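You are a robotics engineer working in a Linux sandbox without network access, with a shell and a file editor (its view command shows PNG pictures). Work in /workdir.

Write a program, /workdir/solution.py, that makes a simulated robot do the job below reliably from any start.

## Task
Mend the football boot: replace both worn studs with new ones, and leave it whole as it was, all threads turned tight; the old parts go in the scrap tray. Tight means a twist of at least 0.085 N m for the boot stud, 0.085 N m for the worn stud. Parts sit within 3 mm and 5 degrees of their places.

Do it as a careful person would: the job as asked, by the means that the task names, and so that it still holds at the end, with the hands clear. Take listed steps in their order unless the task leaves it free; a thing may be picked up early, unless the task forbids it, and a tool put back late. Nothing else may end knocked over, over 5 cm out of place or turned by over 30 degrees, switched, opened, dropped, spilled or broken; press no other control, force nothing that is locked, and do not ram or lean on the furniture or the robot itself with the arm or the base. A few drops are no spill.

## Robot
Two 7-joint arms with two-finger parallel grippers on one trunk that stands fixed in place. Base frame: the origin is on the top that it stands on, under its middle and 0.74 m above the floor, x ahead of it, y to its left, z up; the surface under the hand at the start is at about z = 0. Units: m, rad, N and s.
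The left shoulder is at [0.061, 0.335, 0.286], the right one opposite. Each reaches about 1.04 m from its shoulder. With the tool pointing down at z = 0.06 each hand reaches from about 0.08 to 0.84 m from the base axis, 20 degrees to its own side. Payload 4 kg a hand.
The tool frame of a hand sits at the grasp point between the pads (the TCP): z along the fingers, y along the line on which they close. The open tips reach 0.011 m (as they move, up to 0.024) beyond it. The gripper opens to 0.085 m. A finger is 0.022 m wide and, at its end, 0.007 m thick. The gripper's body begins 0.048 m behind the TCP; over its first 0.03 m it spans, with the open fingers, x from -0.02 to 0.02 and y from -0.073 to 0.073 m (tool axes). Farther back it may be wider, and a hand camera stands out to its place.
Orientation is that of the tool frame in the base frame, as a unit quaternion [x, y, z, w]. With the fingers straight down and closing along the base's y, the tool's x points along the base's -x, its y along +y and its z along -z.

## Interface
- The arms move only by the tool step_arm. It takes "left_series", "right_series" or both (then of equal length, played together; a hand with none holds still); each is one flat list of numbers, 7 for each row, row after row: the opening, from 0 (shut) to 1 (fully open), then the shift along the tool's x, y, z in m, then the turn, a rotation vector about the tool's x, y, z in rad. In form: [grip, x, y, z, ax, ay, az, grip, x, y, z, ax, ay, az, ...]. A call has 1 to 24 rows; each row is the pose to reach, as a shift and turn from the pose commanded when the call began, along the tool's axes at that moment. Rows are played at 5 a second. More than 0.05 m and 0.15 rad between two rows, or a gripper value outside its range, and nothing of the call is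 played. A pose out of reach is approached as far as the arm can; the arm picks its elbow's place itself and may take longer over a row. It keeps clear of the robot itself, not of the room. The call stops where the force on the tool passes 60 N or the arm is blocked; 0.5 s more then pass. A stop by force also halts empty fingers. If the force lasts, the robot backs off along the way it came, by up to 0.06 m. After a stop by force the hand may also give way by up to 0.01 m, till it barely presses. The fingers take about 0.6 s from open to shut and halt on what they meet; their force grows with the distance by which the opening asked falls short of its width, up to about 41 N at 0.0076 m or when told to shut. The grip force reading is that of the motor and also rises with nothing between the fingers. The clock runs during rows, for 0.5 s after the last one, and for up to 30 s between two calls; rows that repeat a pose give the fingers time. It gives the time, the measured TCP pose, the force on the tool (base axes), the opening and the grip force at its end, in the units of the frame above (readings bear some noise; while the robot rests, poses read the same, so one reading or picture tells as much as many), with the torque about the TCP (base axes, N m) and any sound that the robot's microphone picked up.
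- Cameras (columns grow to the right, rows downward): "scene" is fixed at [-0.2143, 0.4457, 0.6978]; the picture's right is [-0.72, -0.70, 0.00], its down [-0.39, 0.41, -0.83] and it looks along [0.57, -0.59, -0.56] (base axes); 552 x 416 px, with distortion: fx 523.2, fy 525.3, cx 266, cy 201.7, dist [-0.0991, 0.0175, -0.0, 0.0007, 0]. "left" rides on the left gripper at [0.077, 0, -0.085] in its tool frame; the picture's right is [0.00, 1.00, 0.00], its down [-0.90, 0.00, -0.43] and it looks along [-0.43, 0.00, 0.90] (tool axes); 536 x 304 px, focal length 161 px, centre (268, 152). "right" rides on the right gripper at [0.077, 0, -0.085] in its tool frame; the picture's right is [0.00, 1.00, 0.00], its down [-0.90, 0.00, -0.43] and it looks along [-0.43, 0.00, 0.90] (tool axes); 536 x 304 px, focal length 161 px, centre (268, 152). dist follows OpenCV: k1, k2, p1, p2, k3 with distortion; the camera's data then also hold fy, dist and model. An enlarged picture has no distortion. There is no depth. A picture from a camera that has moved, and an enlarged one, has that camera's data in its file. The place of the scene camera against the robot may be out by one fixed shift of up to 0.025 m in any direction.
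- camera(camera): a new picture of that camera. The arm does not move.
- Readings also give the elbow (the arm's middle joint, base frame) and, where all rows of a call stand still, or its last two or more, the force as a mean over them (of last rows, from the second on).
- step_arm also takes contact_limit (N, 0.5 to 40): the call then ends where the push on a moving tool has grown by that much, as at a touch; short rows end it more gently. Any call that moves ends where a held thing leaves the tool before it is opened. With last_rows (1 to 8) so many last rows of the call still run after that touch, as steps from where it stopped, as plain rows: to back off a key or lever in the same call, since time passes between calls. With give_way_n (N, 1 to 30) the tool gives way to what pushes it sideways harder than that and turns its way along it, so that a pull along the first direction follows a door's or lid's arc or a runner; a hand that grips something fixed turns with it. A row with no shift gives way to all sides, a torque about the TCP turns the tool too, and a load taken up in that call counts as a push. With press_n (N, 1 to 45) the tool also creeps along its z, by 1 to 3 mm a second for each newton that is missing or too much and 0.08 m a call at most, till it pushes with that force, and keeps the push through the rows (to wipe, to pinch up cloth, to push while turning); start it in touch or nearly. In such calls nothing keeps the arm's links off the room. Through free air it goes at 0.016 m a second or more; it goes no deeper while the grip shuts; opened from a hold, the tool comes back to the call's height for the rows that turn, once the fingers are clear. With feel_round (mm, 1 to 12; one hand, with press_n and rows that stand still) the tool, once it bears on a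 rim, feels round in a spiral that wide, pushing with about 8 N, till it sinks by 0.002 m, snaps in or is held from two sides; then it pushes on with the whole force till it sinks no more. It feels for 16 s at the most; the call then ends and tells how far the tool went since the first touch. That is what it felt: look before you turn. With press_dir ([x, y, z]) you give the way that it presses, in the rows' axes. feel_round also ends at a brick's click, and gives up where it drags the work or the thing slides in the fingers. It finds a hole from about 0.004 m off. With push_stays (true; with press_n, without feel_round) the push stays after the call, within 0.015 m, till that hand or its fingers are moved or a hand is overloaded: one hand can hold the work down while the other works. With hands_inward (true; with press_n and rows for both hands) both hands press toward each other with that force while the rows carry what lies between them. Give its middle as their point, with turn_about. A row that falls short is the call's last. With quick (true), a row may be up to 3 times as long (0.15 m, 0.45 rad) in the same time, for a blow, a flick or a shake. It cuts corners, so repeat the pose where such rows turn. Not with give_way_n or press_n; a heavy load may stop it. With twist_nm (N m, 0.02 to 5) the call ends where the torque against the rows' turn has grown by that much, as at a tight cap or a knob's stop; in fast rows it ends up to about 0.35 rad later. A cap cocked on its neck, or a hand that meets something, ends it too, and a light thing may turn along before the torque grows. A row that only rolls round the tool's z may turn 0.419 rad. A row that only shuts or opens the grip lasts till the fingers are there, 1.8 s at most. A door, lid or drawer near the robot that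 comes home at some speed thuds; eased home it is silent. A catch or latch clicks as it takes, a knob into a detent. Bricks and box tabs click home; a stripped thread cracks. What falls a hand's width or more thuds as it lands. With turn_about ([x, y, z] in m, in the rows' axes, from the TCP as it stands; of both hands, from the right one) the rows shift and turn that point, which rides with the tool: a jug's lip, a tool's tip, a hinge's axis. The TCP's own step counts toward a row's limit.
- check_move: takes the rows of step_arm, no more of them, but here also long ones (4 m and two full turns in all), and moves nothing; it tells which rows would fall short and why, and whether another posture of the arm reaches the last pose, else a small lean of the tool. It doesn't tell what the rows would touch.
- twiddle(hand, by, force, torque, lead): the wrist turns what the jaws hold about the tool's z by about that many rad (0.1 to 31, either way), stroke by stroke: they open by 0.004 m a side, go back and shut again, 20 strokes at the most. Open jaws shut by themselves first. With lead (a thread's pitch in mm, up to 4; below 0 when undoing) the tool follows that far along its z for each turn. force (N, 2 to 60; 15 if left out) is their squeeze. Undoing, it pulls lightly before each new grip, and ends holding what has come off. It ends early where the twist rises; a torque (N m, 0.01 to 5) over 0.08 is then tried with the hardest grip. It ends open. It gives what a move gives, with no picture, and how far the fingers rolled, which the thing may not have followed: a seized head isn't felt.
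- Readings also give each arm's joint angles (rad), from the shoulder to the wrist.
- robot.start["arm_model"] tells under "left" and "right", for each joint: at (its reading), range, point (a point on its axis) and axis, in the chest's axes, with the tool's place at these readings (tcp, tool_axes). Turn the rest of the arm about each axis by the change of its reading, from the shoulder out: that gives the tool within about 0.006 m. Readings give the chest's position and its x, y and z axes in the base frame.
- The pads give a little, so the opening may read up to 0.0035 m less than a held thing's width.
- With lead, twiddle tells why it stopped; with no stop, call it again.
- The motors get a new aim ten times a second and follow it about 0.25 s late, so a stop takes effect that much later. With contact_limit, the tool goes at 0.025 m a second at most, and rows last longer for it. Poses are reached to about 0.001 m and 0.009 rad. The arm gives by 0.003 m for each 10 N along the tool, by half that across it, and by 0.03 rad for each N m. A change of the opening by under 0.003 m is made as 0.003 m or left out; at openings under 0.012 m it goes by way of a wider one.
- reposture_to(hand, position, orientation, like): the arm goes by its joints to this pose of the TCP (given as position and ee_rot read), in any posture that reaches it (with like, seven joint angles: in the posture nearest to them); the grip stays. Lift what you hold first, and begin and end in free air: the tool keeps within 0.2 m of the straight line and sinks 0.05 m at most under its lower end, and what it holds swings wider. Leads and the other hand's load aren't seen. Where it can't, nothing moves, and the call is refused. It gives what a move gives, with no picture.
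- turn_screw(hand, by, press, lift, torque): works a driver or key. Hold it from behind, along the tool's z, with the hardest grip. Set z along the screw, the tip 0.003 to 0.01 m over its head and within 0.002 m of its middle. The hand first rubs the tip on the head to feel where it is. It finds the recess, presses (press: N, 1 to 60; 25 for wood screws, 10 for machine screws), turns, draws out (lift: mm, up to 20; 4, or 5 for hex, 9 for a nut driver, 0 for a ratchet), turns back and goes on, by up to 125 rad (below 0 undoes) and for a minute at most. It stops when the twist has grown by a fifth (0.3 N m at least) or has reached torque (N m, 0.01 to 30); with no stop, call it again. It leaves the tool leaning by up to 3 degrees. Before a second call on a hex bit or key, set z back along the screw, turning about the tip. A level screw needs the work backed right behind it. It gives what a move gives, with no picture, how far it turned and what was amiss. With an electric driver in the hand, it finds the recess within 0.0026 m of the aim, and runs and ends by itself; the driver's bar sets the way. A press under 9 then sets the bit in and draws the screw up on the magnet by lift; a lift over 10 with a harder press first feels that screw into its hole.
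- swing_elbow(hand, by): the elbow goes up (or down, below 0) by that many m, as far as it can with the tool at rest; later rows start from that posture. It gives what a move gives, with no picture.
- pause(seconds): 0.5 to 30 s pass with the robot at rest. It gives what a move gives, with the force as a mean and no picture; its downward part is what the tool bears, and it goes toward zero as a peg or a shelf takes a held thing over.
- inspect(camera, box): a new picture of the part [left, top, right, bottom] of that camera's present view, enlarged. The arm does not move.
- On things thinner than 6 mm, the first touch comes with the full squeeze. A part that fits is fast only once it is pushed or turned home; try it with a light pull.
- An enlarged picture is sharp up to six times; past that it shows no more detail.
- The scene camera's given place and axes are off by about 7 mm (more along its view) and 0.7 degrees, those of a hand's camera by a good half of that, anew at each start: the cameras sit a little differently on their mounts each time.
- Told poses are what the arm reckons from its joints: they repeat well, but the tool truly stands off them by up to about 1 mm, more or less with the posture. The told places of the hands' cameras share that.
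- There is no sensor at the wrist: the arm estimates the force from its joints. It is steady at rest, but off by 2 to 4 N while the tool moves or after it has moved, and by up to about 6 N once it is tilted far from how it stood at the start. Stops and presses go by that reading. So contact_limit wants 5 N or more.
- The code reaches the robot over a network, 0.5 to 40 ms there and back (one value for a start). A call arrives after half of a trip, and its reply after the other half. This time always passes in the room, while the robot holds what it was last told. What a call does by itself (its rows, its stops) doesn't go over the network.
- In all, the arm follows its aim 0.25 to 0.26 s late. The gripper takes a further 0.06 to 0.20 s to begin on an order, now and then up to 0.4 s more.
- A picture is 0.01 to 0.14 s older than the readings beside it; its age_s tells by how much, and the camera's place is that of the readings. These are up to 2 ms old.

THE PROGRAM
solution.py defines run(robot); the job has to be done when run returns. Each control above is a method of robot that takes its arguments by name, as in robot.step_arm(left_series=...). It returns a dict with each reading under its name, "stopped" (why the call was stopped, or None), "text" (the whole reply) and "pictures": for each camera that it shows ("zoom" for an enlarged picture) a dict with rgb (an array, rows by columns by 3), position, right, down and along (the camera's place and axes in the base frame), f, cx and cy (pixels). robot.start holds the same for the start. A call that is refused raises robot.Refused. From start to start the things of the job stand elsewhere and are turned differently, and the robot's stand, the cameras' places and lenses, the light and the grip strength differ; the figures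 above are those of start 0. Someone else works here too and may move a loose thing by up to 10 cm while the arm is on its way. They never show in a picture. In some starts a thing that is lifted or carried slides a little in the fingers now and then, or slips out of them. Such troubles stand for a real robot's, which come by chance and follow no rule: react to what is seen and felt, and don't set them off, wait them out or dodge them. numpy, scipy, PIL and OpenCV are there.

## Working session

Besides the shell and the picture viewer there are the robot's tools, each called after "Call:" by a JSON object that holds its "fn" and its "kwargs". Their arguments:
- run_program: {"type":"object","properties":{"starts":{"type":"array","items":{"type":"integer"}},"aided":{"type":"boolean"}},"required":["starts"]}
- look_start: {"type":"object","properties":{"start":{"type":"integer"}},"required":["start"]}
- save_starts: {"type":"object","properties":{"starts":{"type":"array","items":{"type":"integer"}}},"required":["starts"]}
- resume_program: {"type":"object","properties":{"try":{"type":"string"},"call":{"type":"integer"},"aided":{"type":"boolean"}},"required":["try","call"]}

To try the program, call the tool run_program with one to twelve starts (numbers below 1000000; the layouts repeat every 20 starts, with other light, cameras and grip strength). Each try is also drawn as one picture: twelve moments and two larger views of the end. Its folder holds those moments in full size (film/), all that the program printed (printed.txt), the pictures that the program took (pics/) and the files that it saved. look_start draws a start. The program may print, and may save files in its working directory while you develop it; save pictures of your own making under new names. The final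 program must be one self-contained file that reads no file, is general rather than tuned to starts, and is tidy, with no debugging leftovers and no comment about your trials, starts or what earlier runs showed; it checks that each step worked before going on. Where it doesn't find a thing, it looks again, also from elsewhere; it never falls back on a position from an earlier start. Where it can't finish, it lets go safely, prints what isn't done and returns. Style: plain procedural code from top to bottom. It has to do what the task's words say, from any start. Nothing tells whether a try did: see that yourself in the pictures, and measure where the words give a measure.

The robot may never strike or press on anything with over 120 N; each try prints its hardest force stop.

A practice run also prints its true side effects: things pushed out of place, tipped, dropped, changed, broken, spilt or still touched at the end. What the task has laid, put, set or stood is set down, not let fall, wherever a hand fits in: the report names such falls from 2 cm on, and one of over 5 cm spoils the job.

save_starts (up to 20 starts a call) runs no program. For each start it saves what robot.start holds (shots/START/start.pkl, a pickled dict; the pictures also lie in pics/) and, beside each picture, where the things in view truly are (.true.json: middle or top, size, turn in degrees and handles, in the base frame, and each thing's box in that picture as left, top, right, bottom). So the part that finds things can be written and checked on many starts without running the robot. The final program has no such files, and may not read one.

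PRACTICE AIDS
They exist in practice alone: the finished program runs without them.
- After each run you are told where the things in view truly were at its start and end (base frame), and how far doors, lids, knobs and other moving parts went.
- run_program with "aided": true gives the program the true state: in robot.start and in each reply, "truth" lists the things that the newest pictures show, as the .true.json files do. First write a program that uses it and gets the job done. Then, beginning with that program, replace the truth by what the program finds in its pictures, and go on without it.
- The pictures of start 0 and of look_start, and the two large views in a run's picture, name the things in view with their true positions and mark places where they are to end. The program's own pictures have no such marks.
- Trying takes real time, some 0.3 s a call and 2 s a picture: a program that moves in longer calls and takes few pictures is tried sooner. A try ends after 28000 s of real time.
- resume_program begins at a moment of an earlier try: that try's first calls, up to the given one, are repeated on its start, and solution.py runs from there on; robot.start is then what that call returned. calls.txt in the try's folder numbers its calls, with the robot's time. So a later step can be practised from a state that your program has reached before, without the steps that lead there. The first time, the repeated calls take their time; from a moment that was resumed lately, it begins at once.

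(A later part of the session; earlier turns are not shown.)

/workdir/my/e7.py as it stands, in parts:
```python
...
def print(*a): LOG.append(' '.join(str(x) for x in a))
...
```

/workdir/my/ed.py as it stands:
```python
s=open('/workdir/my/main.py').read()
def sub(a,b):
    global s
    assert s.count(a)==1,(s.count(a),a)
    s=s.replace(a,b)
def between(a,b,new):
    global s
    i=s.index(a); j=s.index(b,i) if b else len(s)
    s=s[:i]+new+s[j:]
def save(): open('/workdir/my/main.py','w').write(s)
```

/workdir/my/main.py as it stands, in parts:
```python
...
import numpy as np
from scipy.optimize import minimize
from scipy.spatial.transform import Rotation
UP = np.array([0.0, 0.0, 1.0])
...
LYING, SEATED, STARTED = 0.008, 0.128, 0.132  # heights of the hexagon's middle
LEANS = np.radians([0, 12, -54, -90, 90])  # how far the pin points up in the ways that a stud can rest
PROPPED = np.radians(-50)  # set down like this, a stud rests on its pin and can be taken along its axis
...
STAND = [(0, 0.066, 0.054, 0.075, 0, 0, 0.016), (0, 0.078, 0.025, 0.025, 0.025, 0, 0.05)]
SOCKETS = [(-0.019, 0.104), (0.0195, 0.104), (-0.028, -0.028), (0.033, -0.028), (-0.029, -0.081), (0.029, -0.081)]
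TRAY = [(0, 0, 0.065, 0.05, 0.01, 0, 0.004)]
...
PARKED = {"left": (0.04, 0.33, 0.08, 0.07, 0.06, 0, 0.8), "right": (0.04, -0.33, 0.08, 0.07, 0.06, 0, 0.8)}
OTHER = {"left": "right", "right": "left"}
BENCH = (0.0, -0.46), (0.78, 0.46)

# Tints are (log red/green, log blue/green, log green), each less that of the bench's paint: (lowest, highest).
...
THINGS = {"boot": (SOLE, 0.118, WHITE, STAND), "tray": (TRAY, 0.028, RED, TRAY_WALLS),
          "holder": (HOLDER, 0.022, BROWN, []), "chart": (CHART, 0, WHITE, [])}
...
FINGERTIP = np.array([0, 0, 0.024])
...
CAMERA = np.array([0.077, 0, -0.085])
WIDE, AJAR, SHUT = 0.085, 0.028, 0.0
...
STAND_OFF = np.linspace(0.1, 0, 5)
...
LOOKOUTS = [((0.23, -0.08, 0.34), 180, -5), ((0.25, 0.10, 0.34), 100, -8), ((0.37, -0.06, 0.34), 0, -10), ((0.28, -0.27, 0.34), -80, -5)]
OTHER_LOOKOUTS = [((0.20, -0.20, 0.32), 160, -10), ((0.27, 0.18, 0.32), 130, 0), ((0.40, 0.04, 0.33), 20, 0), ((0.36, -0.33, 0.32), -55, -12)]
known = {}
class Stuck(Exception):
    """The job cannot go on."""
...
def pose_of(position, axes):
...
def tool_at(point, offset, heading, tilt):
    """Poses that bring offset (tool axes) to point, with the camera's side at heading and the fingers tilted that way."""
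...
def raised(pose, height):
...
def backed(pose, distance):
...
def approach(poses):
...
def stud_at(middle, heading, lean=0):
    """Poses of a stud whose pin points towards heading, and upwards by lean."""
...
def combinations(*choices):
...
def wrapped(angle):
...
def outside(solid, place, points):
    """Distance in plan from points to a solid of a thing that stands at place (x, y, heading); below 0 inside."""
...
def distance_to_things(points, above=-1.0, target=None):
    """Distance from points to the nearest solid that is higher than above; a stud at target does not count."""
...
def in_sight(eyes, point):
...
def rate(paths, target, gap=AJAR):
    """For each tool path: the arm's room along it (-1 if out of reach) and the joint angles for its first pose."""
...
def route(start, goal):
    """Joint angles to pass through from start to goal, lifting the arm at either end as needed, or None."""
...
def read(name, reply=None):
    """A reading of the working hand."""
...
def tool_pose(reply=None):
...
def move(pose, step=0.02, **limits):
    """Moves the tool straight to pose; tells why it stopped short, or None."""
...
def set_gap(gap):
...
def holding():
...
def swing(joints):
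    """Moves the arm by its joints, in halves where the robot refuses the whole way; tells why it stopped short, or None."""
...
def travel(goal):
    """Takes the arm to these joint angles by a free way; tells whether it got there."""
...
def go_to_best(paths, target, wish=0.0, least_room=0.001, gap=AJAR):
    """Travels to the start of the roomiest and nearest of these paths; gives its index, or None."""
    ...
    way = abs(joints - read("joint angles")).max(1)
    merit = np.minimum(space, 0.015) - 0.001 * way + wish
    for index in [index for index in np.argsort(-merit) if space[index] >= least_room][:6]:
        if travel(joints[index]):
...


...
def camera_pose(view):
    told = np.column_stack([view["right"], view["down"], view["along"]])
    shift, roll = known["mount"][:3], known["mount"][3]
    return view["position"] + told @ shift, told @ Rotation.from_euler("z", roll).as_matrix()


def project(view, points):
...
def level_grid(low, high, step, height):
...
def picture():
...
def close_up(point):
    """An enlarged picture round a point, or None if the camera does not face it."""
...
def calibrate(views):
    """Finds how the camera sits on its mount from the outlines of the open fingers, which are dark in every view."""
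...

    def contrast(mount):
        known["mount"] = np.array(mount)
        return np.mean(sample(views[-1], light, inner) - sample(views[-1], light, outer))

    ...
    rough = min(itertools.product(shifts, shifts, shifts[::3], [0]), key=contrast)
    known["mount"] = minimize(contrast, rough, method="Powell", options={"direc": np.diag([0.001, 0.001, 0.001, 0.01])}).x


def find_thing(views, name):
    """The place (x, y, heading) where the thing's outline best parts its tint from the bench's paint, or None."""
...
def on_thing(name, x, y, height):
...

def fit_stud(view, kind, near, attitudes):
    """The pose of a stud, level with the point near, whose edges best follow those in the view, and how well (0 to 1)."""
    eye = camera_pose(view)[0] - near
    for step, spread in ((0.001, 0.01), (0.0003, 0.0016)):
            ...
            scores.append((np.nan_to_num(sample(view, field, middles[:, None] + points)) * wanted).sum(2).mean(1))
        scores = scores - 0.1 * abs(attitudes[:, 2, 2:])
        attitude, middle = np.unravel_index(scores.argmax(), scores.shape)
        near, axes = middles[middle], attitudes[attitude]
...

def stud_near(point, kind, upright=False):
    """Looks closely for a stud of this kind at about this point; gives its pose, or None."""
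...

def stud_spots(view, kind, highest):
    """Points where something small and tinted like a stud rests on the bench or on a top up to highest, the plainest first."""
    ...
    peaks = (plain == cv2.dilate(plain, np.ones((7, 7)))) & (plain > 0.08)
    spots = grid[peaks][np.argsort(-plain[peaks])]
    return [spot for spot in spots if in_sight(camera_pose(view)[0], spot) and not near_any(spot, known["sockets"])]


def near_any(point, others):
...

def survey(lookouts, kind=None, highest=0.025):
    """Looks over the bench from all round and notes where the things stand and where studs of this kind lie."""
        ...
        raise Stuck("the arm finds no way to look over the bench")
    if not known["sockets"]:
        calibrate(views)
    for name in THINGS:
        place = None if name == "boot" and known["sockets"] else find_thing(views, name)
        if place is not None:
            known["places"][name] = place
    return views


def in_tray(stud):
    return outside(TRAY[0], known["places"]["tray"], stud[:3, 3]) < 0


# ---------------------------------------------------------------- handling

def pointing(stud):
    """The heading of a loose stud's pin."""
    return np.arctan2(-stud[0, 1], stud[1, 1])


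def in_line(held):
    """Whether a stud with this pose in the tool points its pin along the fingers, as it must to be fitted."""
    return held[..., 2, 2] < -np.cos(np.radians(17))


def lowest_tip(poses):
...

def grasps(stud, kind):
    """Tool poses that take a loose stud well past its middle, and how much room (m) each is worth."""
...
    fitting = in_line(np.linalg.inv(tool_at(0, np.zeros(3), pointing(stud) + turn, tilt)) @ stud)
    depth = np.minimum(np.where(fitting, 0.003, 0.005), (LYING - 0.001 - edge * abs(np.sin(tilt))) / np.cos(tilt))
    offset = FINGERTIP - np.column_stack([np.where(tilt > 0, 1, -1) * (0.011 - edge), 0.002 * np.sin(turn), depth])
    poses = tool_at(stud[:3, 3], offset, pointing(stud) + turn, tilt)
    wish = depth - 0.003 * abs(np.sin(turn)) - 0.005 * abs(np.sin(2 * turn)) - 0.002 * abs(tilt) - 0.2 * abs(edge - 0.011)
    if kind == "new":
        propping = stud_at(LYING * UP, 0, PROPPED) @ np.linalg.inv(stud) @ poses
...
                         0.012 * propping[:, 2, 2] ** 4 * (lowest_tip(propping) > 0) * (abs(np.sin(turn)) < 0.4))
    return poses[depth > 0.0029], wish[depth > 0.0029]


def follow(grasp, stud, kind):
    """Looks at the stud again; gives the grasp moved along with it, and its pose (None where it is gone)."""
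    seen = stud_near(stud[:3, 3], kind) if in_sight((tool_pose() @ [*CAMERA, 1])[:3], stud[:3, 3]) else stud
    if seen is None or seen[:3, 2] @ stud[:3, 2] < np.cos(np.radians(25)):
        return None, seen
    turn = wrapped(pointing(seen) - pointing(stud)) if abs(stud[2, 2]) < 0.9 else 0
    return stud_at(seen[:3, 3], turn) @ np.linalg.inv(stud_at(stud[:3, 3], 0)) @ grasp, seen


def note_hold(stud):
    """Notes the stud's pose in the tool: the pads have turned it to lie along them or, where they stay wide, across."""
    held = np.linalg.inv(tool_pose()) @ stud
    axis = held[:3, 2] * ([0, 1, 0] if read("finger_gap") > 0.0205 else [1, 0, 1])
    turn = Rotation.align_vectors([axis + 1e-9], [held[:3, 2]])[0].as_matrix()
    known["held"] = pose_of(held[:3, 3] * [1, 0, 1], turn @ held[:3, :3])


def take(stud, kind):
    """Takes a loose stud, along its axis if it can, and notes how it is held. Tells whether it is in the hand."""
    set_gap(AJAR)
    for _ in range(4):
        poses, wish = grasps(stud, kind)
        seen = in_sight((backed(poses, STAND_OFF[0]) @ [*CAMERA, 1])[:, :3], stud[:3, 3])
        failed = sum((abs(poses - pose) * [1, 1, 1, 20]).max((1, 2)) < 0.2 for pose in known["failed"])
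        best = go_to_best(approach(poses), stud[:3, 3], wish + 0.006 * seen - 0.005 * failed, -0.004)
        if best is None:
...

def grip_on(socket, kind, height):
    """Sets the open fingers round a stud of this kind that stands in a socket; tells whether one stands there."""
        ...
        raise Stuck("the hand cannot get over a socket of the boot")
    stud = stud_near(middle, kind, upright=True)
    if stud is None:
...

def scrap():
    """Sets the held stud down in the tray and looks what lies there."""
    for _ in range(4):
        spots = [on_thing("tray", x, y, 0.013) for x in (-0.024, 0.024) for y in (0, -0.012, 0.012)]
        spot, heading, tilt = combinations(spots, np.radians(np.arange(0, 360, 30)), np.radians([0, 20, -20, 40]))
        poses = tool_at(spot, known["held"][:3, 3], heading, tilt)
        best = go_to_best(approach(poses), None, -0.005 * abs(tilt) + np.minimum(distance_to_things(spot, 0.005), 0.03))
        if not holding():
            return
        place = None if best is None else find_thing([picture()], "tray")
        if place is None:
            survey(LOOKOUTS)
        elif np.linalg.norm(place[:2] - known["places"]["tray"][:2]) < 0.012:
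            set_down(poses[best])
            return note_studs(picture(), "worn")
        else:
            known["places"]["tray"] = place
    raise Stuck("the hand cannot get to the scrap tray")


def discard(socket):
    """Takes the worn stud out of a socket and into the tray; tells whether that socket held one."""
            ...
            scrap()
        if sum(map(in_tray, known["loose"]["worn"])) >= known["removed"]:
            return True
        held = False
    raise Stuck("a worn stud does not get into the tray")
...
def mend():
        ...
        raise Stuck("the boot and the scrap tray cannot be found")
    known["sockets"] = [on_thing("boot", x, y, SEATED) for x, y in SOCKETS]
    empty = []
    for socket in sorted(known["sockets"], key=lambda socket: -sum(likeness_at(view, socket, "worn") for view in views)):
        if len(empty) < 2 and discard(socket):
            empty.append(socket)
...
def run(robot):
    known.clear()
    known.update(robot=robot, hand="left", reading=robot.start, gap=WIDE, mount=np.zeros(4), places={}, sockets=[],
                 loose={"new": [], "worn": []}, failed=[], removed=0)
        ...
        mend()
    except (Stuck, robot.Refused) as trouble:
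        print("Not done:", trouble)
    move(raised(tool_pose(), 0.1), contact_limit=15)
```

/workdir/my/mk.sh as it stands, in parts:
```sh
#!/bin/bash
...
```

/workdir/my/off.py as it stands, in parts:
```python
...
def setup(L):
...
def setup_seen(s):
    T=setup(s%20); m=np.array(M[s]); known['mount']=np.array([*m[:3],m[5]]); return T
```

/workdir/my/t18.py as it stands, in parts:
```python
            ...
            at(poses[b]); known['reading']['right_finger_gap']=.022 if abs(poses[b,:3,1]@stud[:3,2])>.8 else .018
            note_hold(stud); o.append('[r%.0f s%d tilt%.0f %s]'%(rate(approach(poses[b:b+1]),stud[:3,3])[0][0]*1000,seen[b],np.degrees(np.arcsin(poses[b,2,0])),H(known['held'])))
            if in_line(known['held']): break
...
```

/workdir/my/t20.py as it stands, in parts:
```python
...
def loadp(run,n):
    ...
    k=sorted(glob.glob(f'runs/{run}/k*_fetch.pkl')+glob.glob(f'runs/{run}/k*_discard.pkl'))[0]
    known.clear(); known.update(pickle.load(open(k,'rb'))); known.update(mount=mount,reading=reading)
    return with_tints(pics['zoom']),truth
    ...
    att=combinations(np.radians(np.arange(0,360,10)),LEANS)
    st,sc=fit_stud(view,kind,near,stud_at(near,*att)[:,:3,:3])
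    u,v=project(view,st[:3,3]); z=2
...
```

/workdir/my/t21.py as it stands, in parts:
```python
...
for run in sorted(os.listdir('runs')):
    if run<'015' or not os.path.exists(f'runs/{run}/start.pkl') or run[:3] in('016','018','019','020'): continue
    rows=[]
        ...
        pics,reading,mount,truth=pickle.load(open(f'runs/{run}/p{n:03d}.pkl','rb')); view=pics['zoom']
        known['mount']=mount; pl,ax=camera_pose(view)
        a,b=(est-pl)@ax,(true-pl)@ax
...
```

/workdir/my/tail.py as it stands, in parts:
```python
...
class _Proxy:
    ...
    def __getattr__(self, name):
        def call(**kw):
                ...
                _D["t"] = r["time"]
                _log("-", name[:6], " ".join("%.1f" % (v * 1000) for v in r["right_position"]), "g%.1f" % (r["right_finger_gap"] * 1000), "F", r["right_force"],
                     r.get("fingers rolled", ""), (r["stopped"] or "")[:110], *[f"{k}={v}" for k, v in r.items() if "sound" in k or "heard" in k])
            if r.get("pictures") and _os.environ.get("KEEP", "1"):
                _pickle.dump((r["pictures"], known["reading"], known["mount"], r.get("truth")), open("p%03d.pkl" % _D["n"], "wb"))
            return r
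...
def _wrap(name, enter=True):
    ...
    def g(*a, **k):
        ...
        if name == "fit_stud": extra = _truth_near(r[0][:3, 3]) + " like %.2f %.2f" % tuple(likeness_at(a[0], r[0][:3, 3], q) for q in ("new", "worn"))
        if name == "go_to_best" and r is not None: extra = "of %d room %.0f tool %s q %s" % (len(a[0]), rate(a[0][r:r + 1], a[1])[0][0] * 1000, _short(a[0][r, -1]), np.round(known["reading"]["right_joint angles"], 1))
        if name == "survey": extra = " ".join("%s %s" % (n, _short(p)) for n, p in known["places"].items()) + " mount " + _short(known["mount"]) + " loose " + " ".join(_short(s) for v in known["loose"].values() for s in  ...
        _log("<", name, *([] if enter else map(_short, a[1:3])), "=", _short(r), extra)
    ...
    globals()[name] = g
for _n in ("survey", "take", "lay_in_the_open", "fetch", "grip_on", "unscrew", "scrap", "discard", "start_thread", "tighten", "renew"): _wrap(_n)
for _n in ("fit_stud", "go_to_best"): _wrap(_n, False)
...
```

```bash
cd /workdir; python - <<'E'
exec(open('my/ed.py').read())
sub('from scipy.optimize import minimize','from scipy.optimize import least_squares, minimize')
sub('''SOCKETS = [''','''BOLTS = [(x, y) for x in (-0.042, 0.042) for y in (0.003, 0.127)]
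SOCKETS = [''')
# mount
sub('''    shift, roll = known["mount"][:3], known["mount"][3]
    return view["position"] + told @ shift, told @ Rotation.from_euler("z", roll).as_matrix()
''','''    return view["position"] + told @ known["mount"][:3], told @ Rotation.from_rotvec(known["mount"][3:]).as_matrix()
''')
sub('''        known["mount"] = np.array(mount)
''','''        known["mount"] = np.insert(mount, 3, [0, 0])
''')
sub('''    known["mount"] = minimize(contrast, rough, method="Powell", options={"direc": np.diag([0.001, 0.001, 0.001, 0.01])}).x
''','''    contrast(minimize(contrast, rough, method="Powell", options={"direc": np.diag([0.001, 0.001, 0.001, 0.01])}).x)
''')
sub('mount=np.zeros(4)','mount=np.zeros(6)')
# fit
sub('''def fit_stud(view, kind, near, attitudes):
    """The pose of a stud, level with the point near, whose edges best follow those in the view, and how well (0 to 1)."""
''','''def fit_stud(view, kind, near, attitudes, axis):
    """The pose of a stud, level with the point near, whose edges best follow those in the view, and how well (0 to 1).

    Poses along the expected axis are favoured.
    """
''')
sub('''        scores = scores - 0.1 * abs(attitudes[:, 2, 2:])
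''','''        scores = scores + np.where(attitudes[:, :, 2] @ axis > 0.9, 0.08, -0.05 * abs(attitudes[:, 2, 2]))[:, None]
''')
between('def stud_near(','def stud_spots(','''def stud_in(view, point, kind, axis):
    """The pose of a stud of this kind that shows in the view at about this point, or None."""
    upright = point[2] >= SEATED
    attitudes = combinations(np.radians(np.arange(0, 60 if upright else 360, 10)), [-np.pi / 2] if upright else LEANS)
    stud, score = fit_stud(view, kind, point, stud_at(point, *attitudes)[:, :3, :3], axis)
    return stud if score > 0.42 and likeness_at(view, stud[:3, 3], kind) > 0.45 else None


def stud_near(point, kind, axis=(0, 0, 0)):
    """Looks closely for a stud of this kind at about this point, expected along this axis; gives its pose, or None."""
    view = close_up(point)
    return view and stud_in(view, point, kind, axis)


def refine_mount(socket):
    """Views the worn stud in a socket from three sides, near and far, and corrects the camera's mount till the views agree."""
    headings, stations = np.radians(np.arange(0, 360, 20)), ((0, 0.2), (0, 0.05), (np.pi / 2, 0.05), (np.pi, 0.05), (np.pi, 0.2))
    paths = np.stack([tool_at(socket + lift * UP, FINGERTIP, headings + turn, 0) for turn, lift in stations], 1)
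    best = go_to_best(paths, None, least_room=0.01)
    sightings, mount = [], known["mount"]
    for pose in paths[best] if best is not None else []:
        move(pose, 0.04)
        view = close_up(socket)
        stud = view and stud_in(view, socket, "worn", UP)
        if stud is not None:
            sightings.append((view, project(view, stud[:3, 3]), np.linalg.norm(view["position"] - socket) / view["f"]))

    def misfit(change):
        known["mount"] = mount + [*change[:2], 0, *change[2:4], 0]
        errors = [(project(view, socket + [*change[4:], 0]) - pixel) * scale for view, pixel, scale in sightings]
        return np.concatenate([*errors, change * [0.1, 0.1, 0.02, 0.02, 0.01, 0.01]])

    misfit(least_squares(lambda change: 1000 * misfit(change / 1000), np.zeros(6), loss="soft_l1").x / 1000)


''')
sub('''    spots = grid[peaks][np.argsort(-plain[peaks])]
    return [spot for spot in spots if in_sight(camera_pose(view)[0], spot) and not near_any(spot, known["sockets"])]
''','''    spots = grid[peaks][np.argsort(-plain[peaks])]
    fixed = known["sockets"] + [on_thing("boot", x, y, 0.024) for x, y in BOLTS]
    return [spot for spot in spots if in_sight(camera_pose(view)[0], spot) and not near_any(spot, fixed)]
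''')
between('def grasps(stud, kind):','def grip_on(','''def grasps(stud, kind):
    """Tool poses that take a loose stud well past its middle, and how much room (m) each is worth."""
    turn, tilt, edge = combinations(np.radians(np.arange(0, 360, 10)), np.radians(np.arange(-50, 51, 5)), np.linspace(0.004, 0.018, 8))
    fitting = in_line(np.linalg.inv(tool_at(0, np.zeros(3), pointing(stud) + turn, tilt)) @ stud)
    across, askew, sloping = abs(np.sin(turn)), abs(np.sin(2 * turn)), abs(np.sin(tilt))
    depth = np.minimum(np.where(fitting, 0.003, 0.005 + 0.002 * across), (LYING - 0.001 - edge * sloping) / np.cos(tilt))
    offset = FINGERTIP - np.column_stack([np.where(tilt > 0, 1, -1) * (0.011 - edge), -0.0023 * np.sin(turn), depth])
    poses = tool_at(stud[:3, 3], offset, pointing(stud) + turn, tilt)
    wish = depth - 0.004 * across - 0.006 * askew - 0.002 * sloping - (0.2 + 0.4 * across) * abs(edge - 0.011)
    if kind == "new":
        propping = stud_at(LYING * UP, 0, PROPPED) @ np.linalg.inv(stud) @ poses
        wish += np.where(fitting, 0.03 - 0.02 * np.arccos(np.clip(-poses[:, :3, 2] @ stud[:3, 2], -1, 1)),
                         0.012 * propping[:, 2, 2] ** 4 * (lowest_tip(propping) > 0) * (across < 0.4))
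    sure = depth > 0.0029 + 0.006 * askew * sloping * ~fitting
    return poses[sure], wish[sure]


def follow(grasp, stud, kind):
    """Looks at the stud again; gives the grasp moved along with it (None if it lies otherwise) and its pose (None if it is gone)."""
    seen = stud_near(stud[:3, 3], kind, stud[:3, 2]) if in_sight((tool_pose() @ [*CAMERA, 1])[:3], stud[:3, 3]) else stud
    if seen is None or seen[:3, 2] @ stud[:3, 2] < 0.9:
        return None, seen
    turn = wrapped(pointing(seen) - pointing(stud)) if abs(stud[2, 2]) < 0.9 else 0
    return stud_at(seen[:3, 3], turn) @ np.linalg.inv(stud_at(stud[:3, 3], 0)) @ grasp, seen


def pinch(grasp, stud):
    """Brings the open fingers round a stud and shuts them; keeps them shut and notes the hold only if it is a sound one."""
    if not move(backed(raised(grasp, 0.002), 0.004), 0.003, contact_limit=8):
        move(raised(grasp, -0.0005), 0.001, contact_limit=6)
    tool = tool_pose()
    if np.linalg.norm(tool[:3, 3] - grasp[:3, 3]) > 0.002:
        return
    set_gap(SHUT)
    if not holding() or tool_pose()[2, 3] - tool[2, 3] > 0.002:
        return set_gap(AJAR)
    # The pads have turned the stud to lie along them or, where they stay wide apart, across.
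    held = np.linalg.inv(tool) @ stud
    axis = held[:3, 2] * ([0, 1, 0] if read("finger_gap") > 0.0205 else [1, 0, 1])
    turn = Rotation.align_vectors([axis + 1e-9], [held[:3, 2]])[0].as_matrix()
    known["held"] = pose_of(held[:3, 3] * [1, 0, 1], turn @ held[:3, :3])


def take(stud, kind):
    """Tries to take a loose stud, along its axis if it can. Gives its pose if it is seen to lie there still, or None."""
    set_gap(AJAR)
    known["loose"][kind] = [other for other in known["loose"][kind] if not near_any(stud[:3, 3], [other[:3, 3]])]
    poses, wish = grasps(stud, kind)
    seen = in_sight((backed(poses, STAND_OFF[0]) @ [*CAMERA, 1])[:, :3], stud[:3, 3])
    failed = sum((abs(poses - pose) * [1, 1, 1, 20]).max((1, 2)) < 0.2 for pose in known["failed"])
    best = go_to_best(approach(poses), stud[:3, 3], wish + 0.006 * seen - 0.005 * failed, -0.004)
    grasp, stud = (None, None) if best is None else follow(poses[best], stud, kind)
    if grasp is None:
        return stud
    space = rate(approach(np.array([grasp, poses[best]])), stud[:3, 3])[0]
    if space[0] < min(0.004, space[1] - 0.0015):
        return stud
    if space[0] > 0.005 and abs(grasp[:3, 1] @ stud[:3, 2]) > 0.4:
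        set_gap(AJAR + 0.005)
    move(backed(grasp, STAND_OFF[0]))
    if not move(backed(grasp, 0.03), contact_limit=10):
        closer, stud = follow(grasp, stud, kind)
        if closer is not None:
            grasp = closer
            pinch(grasp, stud)
    back_off(grasp)
    if holding() or stud is None:
        return None
    known["failed"].append(grasp)
    return follow(grasp, stud, kind)[1]


def back_off(pose):
    """Draws the hand back along the fingers to the start of its approach to pose."""
    short = max(0, (pose[:3, 3] - tool_pose()[:3, 3]) @ pose[:3, 2])
    move(backed(raised(pose, 0.003), short + 0.004))
    for _ in range(3):
        if not move(backed(pose, STAND_OFF[0]), contact_limit=20):
            break


def set_down(pose):
    """From the start of the approach to pose, lowers the stud till it touches, lets go if it is down, and backs off."""
    if not move(raised(pose, 0.008), 0.005, contact_limit=10):
        move(raised(pose, -0.012), 0.001, contact_limit=6)
    if tool_pose()[2, 3] < pose[2, 3] + 0.012:
        set_gap(AJAR)
    back_off(pose)


def lay_in_the_open():
    """Lays the held stud where there is room to take it again, propped on its pin if the hold allows; gives its intended pose."""
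    spots = level_grid((0.14, -0.42), (0.49, 0.31), 0.03, LYING).reshape(-1, 3)
    spot, heading, side = combinations(spots[distance_to_things(spots, 0) > 0.04], np.radians(np.arange(0, 360, 20)), (1, -1))
    ways = [backed(tool_at(spot, FINGERTIP, heading + turn + (side < 0) * np.pi, side * np.radians(27)), back)
            for turn, back in ((0, 0.1), (-0.15, 0.04), (0, 0), (0.15, 0.04))]
    space = np.minimum(rate(np.stack(ways, 1), spot[0])[0], 0.015)
    choice, lean = combinations(np.flatnonzero(space > space.max() - 0.01), [PROPPED, 0, np.radians(30), np.radians(60)])
    studs = stud_at(spot[choice], heading[choice], lean)
    poses = studs @ np.linalg.inv(known["held"])
    way = np.linalg.norm(spot[choice] - tool_pose()[:3, 3], axis=1)
    wish = space[choice] - 0.01 * way - 0.03 * lean + 15 * np.minimum(lowest_tip(poses), 0)
    for _ in range(3):
        best = go_to_best(approach(poses), spot[0], wish, 0.005)
        if best is None:
            break
        if holding():
            set_down(poses[best])
        if not holding():
            return studs[best]
        wish -= 0.05 * (np.linalg.norm(spot[choice] - spot[choice[best]], axis=1) < 0.08)
    raise Stuck("there is no room on the bench to lay a stud down")


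def fetch(kind, wanted):
    """Finds a loose stud of this kind that is wanted and takes it; a new one is laid down and taken again till it is held in line."""
    for lookouts, highest in ((LOOKOUTS, 0.025), (OTHER_LOOKOUTS, 0.025), (LOOKOUTS, 0.12), (OTHER_LOOKOUTS, 0.12)) * 2:
        survey(lookouts, kind, highest)
        if kind == "worn" and scrapped() >= known["removed"]:
            return False
        for stud in sorted(filter(wanted, known["loose"][kind]), key=lambda stud: -distance_to_things(stud[:3, 3], 0, stud[:3, 3])):
            for _ in range(8):
                stud = take(stud, kind)
                if holding():
                    if kind == "worn" or in_line(known["held"]):
                        return True
                    laid = lay_in_the_open()
                    stud = stud_near(laid[:3, 3], kind, laid[:3, 2])
                if stud is None:
                    break
    raise Stuck(f"no loose {kind} stud can be found and taken")


''')
sub('stud = stud_near(middle, kind, upright=True)','stud = stud_near(middle, kind, UP)')
sub('''def in_tray(stud):
    return outside(TRAY[0], known["places"]["tray"], stud[:3, 3]) < 0
''','''def in_tray(stud):
    return outside(TRAY[0], known["places"]["tray"], stud[:3, 3]) < 0


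def scrapped():
    return sum(map(in_tray, known["loose"]["worn"]))


def tray_stays(view):
    """Whether the view shows the tray where it was last seen; else its new place is found."""
    place = find_thing([view], "tray")
    if place is not None and np.linalg.norm(place[:2] - known["places"]["tray"][:2]) < 0.012:
        return True
    survey(LOOKOUTS, "worn")
    return False
''')
between('def scrap():','def discard(','''def scrap():
    """Sets the held stud down in the tray and looks what lies there."""
    for _ in range(4):
        spots = [on_thing("tray", x, y, 0.013) for x in (-0.024, 0.024) for y in (0, -0.012, 0.012)]
        spot, heading, tilt = combinations(spots, np.radians(np.arange(0, 360, 30)), np.radians([0, 20, -20, 40]))
        poses = tool_at(spot, known["held"][:3, 3], heading, tilt)
        best = go_to_best(approach(poses), None, -0.005 * abs(tilt) + np.minimum(distance_to_things(spot, 0.005), 0.03))
        if holding() and tray_stays(picture()) and best is not None:
            set_down(poses[best])
        if not holding():
            view = picture()
            if tray_stays(view):
                note_studs(view, "worn")
            return
    raise Stuck("the hand cannot get to the scrap tray")


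''')
sub('''        if sum(map(in_tray, known["loose"]["worn"])) >= known["removed"]:
            return True
        held = False''','''        if scrapped() >= known["removed"]:
            return True
        held = False''')
between('''    known["sockets"] = [on_thing("boot", x, y, SEATED) for x, y in SOCKETS]
    empty''','''        if len(empty) < 2 and''','''    worn_first = sorted(SOCKETS, key=lambda socket: -sum(likeness_at(view, on_thing("boot", *socket, SEATED), "worn") for view in views))
    known["sockets"] = [on_thing("boot", *socket, SEATED) for socket in worn_first]
    refine_mount(known["sockets"][0])
    note_things(views, THINGS)
    known["sockets"] = [on_thing("boot", *socket, SEATED) for socket in worn_first]
    empty = []
    for socket in known["sockets"]:
''')
sub('''    for name in THINGS:
        place = None if name == "boot" and known["sockets"] else find_thing(views, name)
        if place is not None:
            known["places"][name] = place
    return views
''','''    note_things(views, ("tray", "holder", "chart") if known["sockets"] else THINGS)
    return views
''')
sub('''def survey(lookouts''','''def note_things(views, names):
    for name in names:
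        place = find_thing(views, name)
        if place is not None:
            known["places"][name] = place


def survey(lookouts''')
between('''    try:
        mend()''',None,'''    try:
        mend()
    except (Stuck, robot.Refused) as trouble:
        print("Not done:", trouble)
    try:
        if holding():
            lay_in_the_open()
        move(raised(tool_pose(), 0.1), contact_limit=15)
    except (Stuck, robot.Refused) as trouble:
        print("The hand is not clear:", trouble)
''')
save()
E
python - <<'E'
s=open('/workdir/my/tail.py').read()
s=s.replace('"tighten", "renew")','"tighten", "renew", "refine_mount", "pinch")').replace('''        if name == "survey":''','''        if name == "pinch" and holding(): extra = "held " + _short(known["held"])
        if name in ("survey", "refine_mount"):''')
open('/workdir/my/tail.py','w').write(s)
s=open('/workdir/my/off.py').read()
s=s.replace('mount=np.zeros(4)','mount=np.zeros(6)').replace("[*m[:3],m[5]]","[*m[:3],0,0,m[5]]")
open('/workdir/my/off.py','w').write(s)
E
sed -i 's/note_hold(stud);/known["held"]=np.linalg.inv(poses[b])@stud;/' my/t18.py
cat > my/t23.py <<'E'
exec(open('my/off.py').read())
for L in range(20):
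    T=setup(L); o=[]
    for stud in sorted(known['loose']['new'],key=lambda stud: -distance_to_things(stud[:3, 3], 0, stud[:3, 3])):
        known['loose']['new']=[q for q in known['loose']['new'] if q is not stud]
        poses,wish=grasps(stud,'new'); seen = in_sight((backed(poses, STAND_OFF[0]) @ [*CAMERA, 1])[:, :3], stud[:3, 3])
        sp=rate(approach(poses),stud[:3,3])[0]; m=np.where(sp>-.004,np.minimum(sp,.015)+wish+.006*seen,-9); b=m.argmax(); h=np.linalg.inv(poses[b])@stud
        o.append('best%3.0f chosen r%3.0f s%d tilt%3.0f across%3.0f x%4.1f d%.1f'%(sp.max()*1e3,sp[b]*1e3,seen[b],np.degrees(np.arcsin(poses[b,2,0])),np.degrees(np.arcsin(min(1,abs(h[1,2])))),h[0,3]*1e3,24-h[2,3]*1e3))
    print('%2d'%L,' | '.join(o))
E
python my/t23.py; sed -n '/^def mend/,$p' my/main.py
```

```text
 0 best 19 chosen r 14 s1 tilt  0 across 10 x 3.0 d5.3 | best 18 chosen r 15 s1 tilt 40 across 90 x-7.0 d5.8
 1 best 18 chosen r 18 s1 tilt-25 across 10 x 5.0 d4.9 | best  8 chosen r  8 s1 tilt-20 across 10 x 7.0 d5.3
 2 best 30 chosen r 25 s1 tilt 25 across  0 x-1.0 d3.1 | best  6 chosen r  6 s1 tilt 45 across 70 x-7.0 d5.9
 3 best 22 chosen r 16 s1 tilt 25 across  0 x-1.0 d3.1 | best -4 chosen r -4 s1 tilt 50 across 70 x-7.0 d6.1
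 4 best 40 chosen r 15 s1 tilt 10 across  0 x-3.0 d5.0 | best  5 chosen r  5 s1 tilt-35 across 90 x 3.0 d2.9
 5 best 41 chosen r 26 s1 tilt -5 across  0 x-5.0 d5.0 | best 16 chosen r 16 s1 tilt  5 across 10 x-3.0 d5.3
 6 best 35 chosen r 16 s1 tilt -5 across  0 x 1.0 d5.0 | best  5 chosen r  5 s1 tilt-15 across 80 x-3.0 d3.5
 7 best 40 chosen r 19 s1 tilt-10 across  0 x 1.0 d5.0 | best  3 chosen r -1 s1 tilt  0 across  0 x 7.0 d5.0
 8 best 14 chosen r  8 s1 tilt 10 across  0 x-5.0 d5.0 | best 15 chosen r 13 s1 tilt 15 across 90 x-7.0 d6.2
 9 best 35 chosen r 15 s1 tilt 25 across  0 x-1.0 d3.1 | best 10 chosen r  9 s1 tilt-15 across  0 x-5.0 d3.0
10 best 40 chosen r 22 s1 tilt -5 across  0 x-5.0 d5.0 | best 33 chosen r 18 s1 tilt -5 across  0 x 1.0 d5.0
11 best  0 chosen r -4 s1 tilt 20 across 60 x-5.0 d5.3 | best  4 chosen r  4 s1 tilt-15 across 90 x-5.0 d3.0
12 best  5 chosen r -1 s1 tilt-35 across  0 x 7.0 d5.0 | best  6 chosen r -2 s1 tilt-10 across  0 x 7.0 d5.0
13 best  6 chosen r  6 s1 tilt 30 across 10 x-5.0 d4.6 | best 26 chosen r 12 s1 tilt-40 across  0 x 5.0 d4.1
14 best 40 chosen r 21 s1 tilt -5 across  0 x 5.0 d5.0 | best 34 chosen r 18 s1 tilt 50 across  0 x-7.0 d5.0
15 best 13 chosen r  9 s1 tilt-25 across 90 x 7.0 d5.9 | best 28 chosen r  7 s1 tilt-35 across  0 x 3.0 d2.9
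16 best  7 chosen r  7 s1 tilt-25 across 40 x 7.0 d5.9 | best  7 chosen r  7 s1 tilt-20 across 80 x 1.0 d3.8
17 best 40 chosen r 23 s1 tilt-35 across  0 x 3.0 d2.9 | best  8 chosen r  8 s1 tilt-35 across 20 x 7.0 d5.7
18 best 23 chosen r 16 s1 tilt 35 across 90 x-7.0 d5.7 | best 22 chosen r  2 s1 tilt 50 across  0 x-7.0 d5.0
19 best 22 chosen r 17 s1 tilt-35 across 90 x 7.0 d5.7 | best  8 chosen r  8 s1 tilt-15 across  0 x-5.0 d3.0
def mend():
    swing([0, -0.2, 0, 0.9, 0, 0.9, read("joint angles")[6]])
    known["hand"] = "right"
    move(raised(tool_pose(), max(0, 0.38 - tool_pose()[2, 3])))
    for lookouts in (LOOKOUTS, OTHER_LOOKOUTS, LOOKOUTS):
        views = survey(lookouts)
        if {"boot", "tray"} <= set(known["places"]):
            break
    else:
        raise Stuck("the boot and the scrap tray cannot be found")
    worn_first = sorted(SOCKETS, key=lambda socket: -sum(likeness_at(view, on_thing("boot", *socket, SEATED), "worn") for view in views))
    known["sockets"] = [on_thing("boot", *socket, SEATED) for socket in worn_first]
    refine_mount(known["sockets"][0])
    note_things(views, THINGS)
    known["sockets"] = [on_thing("boot", *socket, SEATED) for socket in worn_first]
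    empty = []
    for socket in known["sockets"]:
        if len(empty) < 2 and discard(socket):
            empty.append(socket)
    for socket in empty:
        renew(socket)
    if len(empty) < 2:
        raise Stuck("a worn stud cannot be found on the boot")


def run(robot):
    known.clear()
    known.update(robot=robot, hand="left", reading=robot.start, gap=WIDE, mount=np.zeros(6), places={}, sockets=[],
                 loose={"new": [], "worn": []}, failed=[], removed=0)
    try:
        mend()
    except (Stuck, robot.Refused) as trouble:
        print("Not done:", trouble)
    try:
        if holding():
            lay_in_the_open()
        move(raised(tool_pose(), 0.1), contact_limit=15)
    except (Stuck, robot.Refused) as trouble:
        print("The hand is not clear:", trouble)
```

```bash
cd /workdir; python - <<'E'
exec(open('my/ed.py').read())
sub('''    merit = np.minimum(space, 0.015) - 0.001 * way + wish
''','''    merit = np.minimum(space, 0.015) + 3 * np.minimum(space - 0.004, 0) - 0.001 * way + wish
''')
sub('''    told = np.column_stack([view["right"], view["down"], view["along"]])
    return view["position"] + told @ known["mount"][:3], told @ Rotation.from_rotvec(known["mount"][3:]).as_matrix()
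''','''    told = np.column_stack([view["right"], view["down"], view["along"]])
    mount = known["mounts"][known["hand"]]
    return view["position"] + told @ mount[:3], told @ Rotation.from_rotvec(mount[3:]).as_matrix()
''')
sub('''known["mount"] = np.insert''','''known["mounts"][known["hand"]] = np.insert''')
sub('''def refine_mount(socket):
    """Views the worn stud in a socket''','''def refine_mount(socket, kind):
    """Views the stud in a socket''')
sub('''sightings, mount = [], known["mount"]''','''sightings, mount = [], known["mounts"][known["hand"]]''')
sub('''stud_in(view, socket, "worn", UP)''','''stud_in(view, socket, kind, UP)''')
sub('''        known["mount"] = mount + ''','''        known["mounts"][known["hand"]] = mount + ''')
sub('''    if not known["sockets"]:
        calibrate(views)''','''    if known["hand"] not in known["mounts"]:
        calibrate(views)''')
sub('''    refine_mount(known["sockets"][0])''','''    refine_mount(known["sockets"][0], "worn")''')
sub('mount=np.zeros(6)','mounts={}')
sub('''np.radians(np.arange(0, 360, 20)), ((0, 0.2)''','''np.radians(np.arange(0, 360, 20)), ((0, 0.2)''')
sub('''OTHER = {"left": "right", "right": "left"}
''','''OTHER = {"left": "right", "right": "left"}
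PARKING = [0, -0.2, 0, 0.9, 0, 0.9]
''')
sub('''swing([0, -0.2, 0, 0.9, 0, 0.9, read("joint angles")[6]])''','''swing(np.append(PARKING, read("joint angles")[6]))''')
sub('''    sure = depth > 0.0029 + 0.006 * askew * sloping * ~fitting
    return poses[sure], wish[sure]
''','''    wish -= 0.012 * (depth < 0.0029 + 0.006 * askew * sloping * ~fitting)
    return poses[depth > 0.0029], wish[depth > 0.0029]
''')
sub('''def fetch(kind, wanted):''','''def ease(stud, kind, hand):
    """The room that this hand has for its best grasp of a loose stud, less what that grasp lacks."""
    working, known["hand"] = known["hand"], hand
    poses, wish = grasps(stud, kind)
    space = rate(approach(poses), stud[:3, 3])[0]
    known["hand"] = working
    return (np.minimum(space, 0.008) + 0.5 * np.minimum(wish, 0)).max()


def change_hands():
    """Parks the working arm and goes on with the other one."""
    if travel(np.append(PARKING, read("joint angles")[6])):
        known.update(hand=OTHER[known["hand"]], gap=None)
        if known["hand"] not in known["mounts"]:
            survey(LOOKOUTS)
            refine_mount(known["sockets"][-1], "new")
        set_gap(AJAR)


def fetch(kind, wanted):''')
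sub('''            for _ in range(8):
                stud = take(stud, kind)
''','''            if ease(stud, kind, known["hand"]) + 0.004 < ease(stud, kind, OTHER[known["hand"]]):
                change_hands()
            for _ in range(8):
                stud = take(stud, kind)
''')
save()
s=open('/workdir/my/tail.py').read()
s=s.replace('r["right_position"]','r[known["hand"]+"_position"]').replace('r["right_finger_gap"]','r[known["hand"]+"_finger_gap"]').replace('r["right_force"]','r[known["hand"]+"_force"]')
s=s.replace('known["reading"]["right_joint angles"]','read("joint angles")').replace('known["mount"], r.get','known["mounts"].get(known["hand"]), r.get').replace('_short(known["mount"])','_short(known["mounts"][known["hand"]])').replace('"refine_mount", "pinch")','"refine_mount", "pinch", "change_hands")')
open('/workdir/my/tail.py','w').write(s)
s=open('/workdir/my/off.py').read()
s=s.replace('mount=np.zeros(6)','mounts={"right":np.zeros(6),"left":np.zeros(6)}').replace("known['mount']=","known['mounts']['right']=")
open('/workdir/my/off.py','w').write(s)
s=open('/workdir/my/t20.py').read()
s=s.replace("known.update(mount=mount,reading=reading)","known.update(mounts={known['hand']:mount},reading=reading)").replace("stud_at(near,*att)[:,:3,:3])","stud_at(near,*att)[:,:3,:3],np.zeros(3))")
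open('/workdir/my/t20.py','w').write(s)
s=open('/workdir/my/t21.py').read()
s=s.replace("known['mount']=mount;","known.update(hand='x',mounts={'x':mount});").replace("run<'015'","run<sys.argv[1]")
open('/workdir/my/t21.py','w').write(s)
E
cat > my/t24.py <<'E'
exec(open('my/off.py').read())
for L in range(20):
    T=setup(L); o=[]
    for stud in sorted(known['loose']['new'],key=lambda stud: -distance_to_things(stud[:3, 3], 0, stud[:3, 3])):
        known['loose']['new']=[q for q in known['loose']['new'] if q is not stud]
        o.append('r%5.1f l%5.1f'%tuple(1000*ease(stud,'new',h) for h in('right','left')))
    known['hand']='left'
    lo=[rate(tool_at(p, np.zeros(3), np.radians([[h]]), np.radians(t)), None)[0][0] for p,h,t in LOOKOUTS+OTHER_LOOKOUTS]
    hs=np.radians(np.arange(0,360,15)); so=[(rate(np.stack([raised(tool_at(known['sockets'][k],FINGERTIP-.0025*UP,hs,0),l) for l in(.05,.02,0)],1),known['sockets'][k])[0]>.001).sum() for k in(0,3)]
    print('%2d'%L,' | '.join(o),(np.array(lo)*1000).round(),so, route(np.array(PARKING+[2.5]),rate(tool_at(LOOKOUTS[0][0], np.zeros(3), np.radians([[180]]), 0), None)[1][0]) is not None)
E
python my/t24.py
```

```text
 0 r  8.0 l  8.0 | r  6.6 l  6.6 [  132.   101.   142. -1000.    47.   106.   120. -1000.] [np.int64(23), np.int64(22)] True
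 1 r  8.0 l  1.7 | r  8.0 l  8.0 [  132.   101.   168. -1000.    47.   106.   173. -1000.] [np.int64(22), np.int64(22)] True
 2 r  8.0 l  8.0 | r  2.6 l  2.5 [  132.   100.   144. -1000.    47.   106.   130. -1000.] [np.int64(22), np.int64(22)] True
 3 r  8.0 l  8.0 | r -3.3 l  8.0 [  132.   100.   156. -1000.    47.   106.   160. -1000.] [np.int64(22), np.int64(22)] True
 4 r  8.0 l  8.0 | r  3.2 l  4.5 [  132.   101.   176. -1000.    47.   106.   175. -1000.] [np.int64(22), np.int64(23)] True
 5 r  8.0 l  8.0 | r  8.0 l  8.0 [  132.   100.   166. -1000.    47.   106.   172. -1000.] [np.int64(22), np.int64(22)] True
 6 r  8.0 l  8.0 | r  2.7 l  2.7 [  132.   100.   174. -1000.    47.   106.   172. -1000.] [np.int64(23), np.int64(22)] True
 7 r  8.0 l  8.0 | r  3.1 l  1.5 [  132.   101.   140. -1000.    47.   106.   114. -1000.] [np.int64(22), np.int64(22)] True
 8 r  8.0 l  8.0 | r  7.5 l  8.0 [  132.   100.    72. -1000.    47.   106.    67. -1000.] [np.int64(22), np.int64(22)] True
 9 r  8.0 l  8.0 | r  8.0 l -0.3 [  132.   101.   153. -1000.    47.   106.   161. -1000.] [np.int64(22), np.int64(22)] True
10 r  8.0 l  8.0 | r  8.0 l  8.0 [  132.   101.   178. -1000.    47.   106.   173. -1000.] [np.int64(22), np.int64(22)] True
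11 r -2.6 l -3.8 | r  1.6 l  1.6 [  132.   100.   156. -1000.    47.   106.   156. -1000.] [np.int64(23), np.int64(22)] True
12 r  2.5 l  2.5 | r  3.0 l  3.2 [  132.   100.   178. -1000.    47.   106.   175. -1000.] [np.int64(23), np.int64(22)] True
13 r  6.2 l  6.1 | r  8.0 l  8.0 [  132.   101.   158. -1000.    47.   106.   170. -1000.] [np.int64(23), np.int64(22)] True
14 r  8.0 l  8.0 | r  8.0 l  8.0 [  132.   100.   178. -1000.    47.   106.   173. -1000.] [np.int64(22), np.int64(22)] True
15 r  6.4 l  6.4 | r  8.0 l  8.0 [  132.   100.   139. -1000.    47.   106.   109. -1000.] [np.int64(23), np.int64(22)] True
16 r  3.6 l  1.9 | r  5.4 l  7.9 [  132.   100.   153. -1000.    47.   106.   128. -1000.] [np.int64(22), np.int64(22)] True
17 r  8.0 l  8.0 | r  6.5 l  5.0 [  132.   101.    97. -1000.    47.   106.    61. -1000.] [np.int64(22), np.int64(23)] True
18 r  7.3 l  7.3 | r  8.0 l  8.0 [  132.   101.   158. -1000.    47.   106.   174. -1000.] [np.int64(23), np.int64(22)] True
19 r  6.2 l  8.0 | r  8.0 l  5.1 [  132.   101.   150. -1000.    47.   106.   127. -1000.] [np.int64(22), np.int64(23)] True
```

```bash
cd /workdir; python - <<'E'
exec(open('my/ed.py').read())
sub('''def change_hands():
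    """Parks the working arm and goes on with the other one."""
    if travel(np.append(PARKING, read("joint angles")[6])):
        known.update(hand=OTHER[known["hand"]], gap=None)
        if known["hand"] not in known["mounts"]:
''','''def work_with(hand):
    """Goes on with this hand, once the other one is parked."""
    if hand != known["hand"] and travel(np.append(PARKING, read("joint angles")[6])):
        known.update(hand=hand, gap=None)
        if hand not in known["mounts"]:
''')
sub('''            if ease(stud, kind, known["hand"]) + 0.004 < ease(stud, kind, OTHER[known["hand"]]):
                change_hands()
''','''            work_with("left" if ease(stud, kind, "left") > ease(stud, kind, "right") + 0.004 else "right")
''')
sub('''        survey(lookouts, kind, highest)
        if kind == "worn" and''','''        work_with("right")
        survey(lookouts, kind, highest)
        if kind == "worn" and''')
save()
E
sed -i 's/"change_hands"/"work_with"/' my/tail.py
cat > my/x4.py <<'E'
if "start32" not in _os.getcwd() and "start27" not in _os.getcwd():
    def discard(socket):
        return True
    def renew(socket):
        fetch("new", lambda stud: not in_tray(stud))
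        _log("HELD", _short(known["held"]))
        scrap()
E
my/mk.sh my/x4.py
```

```text
built
```

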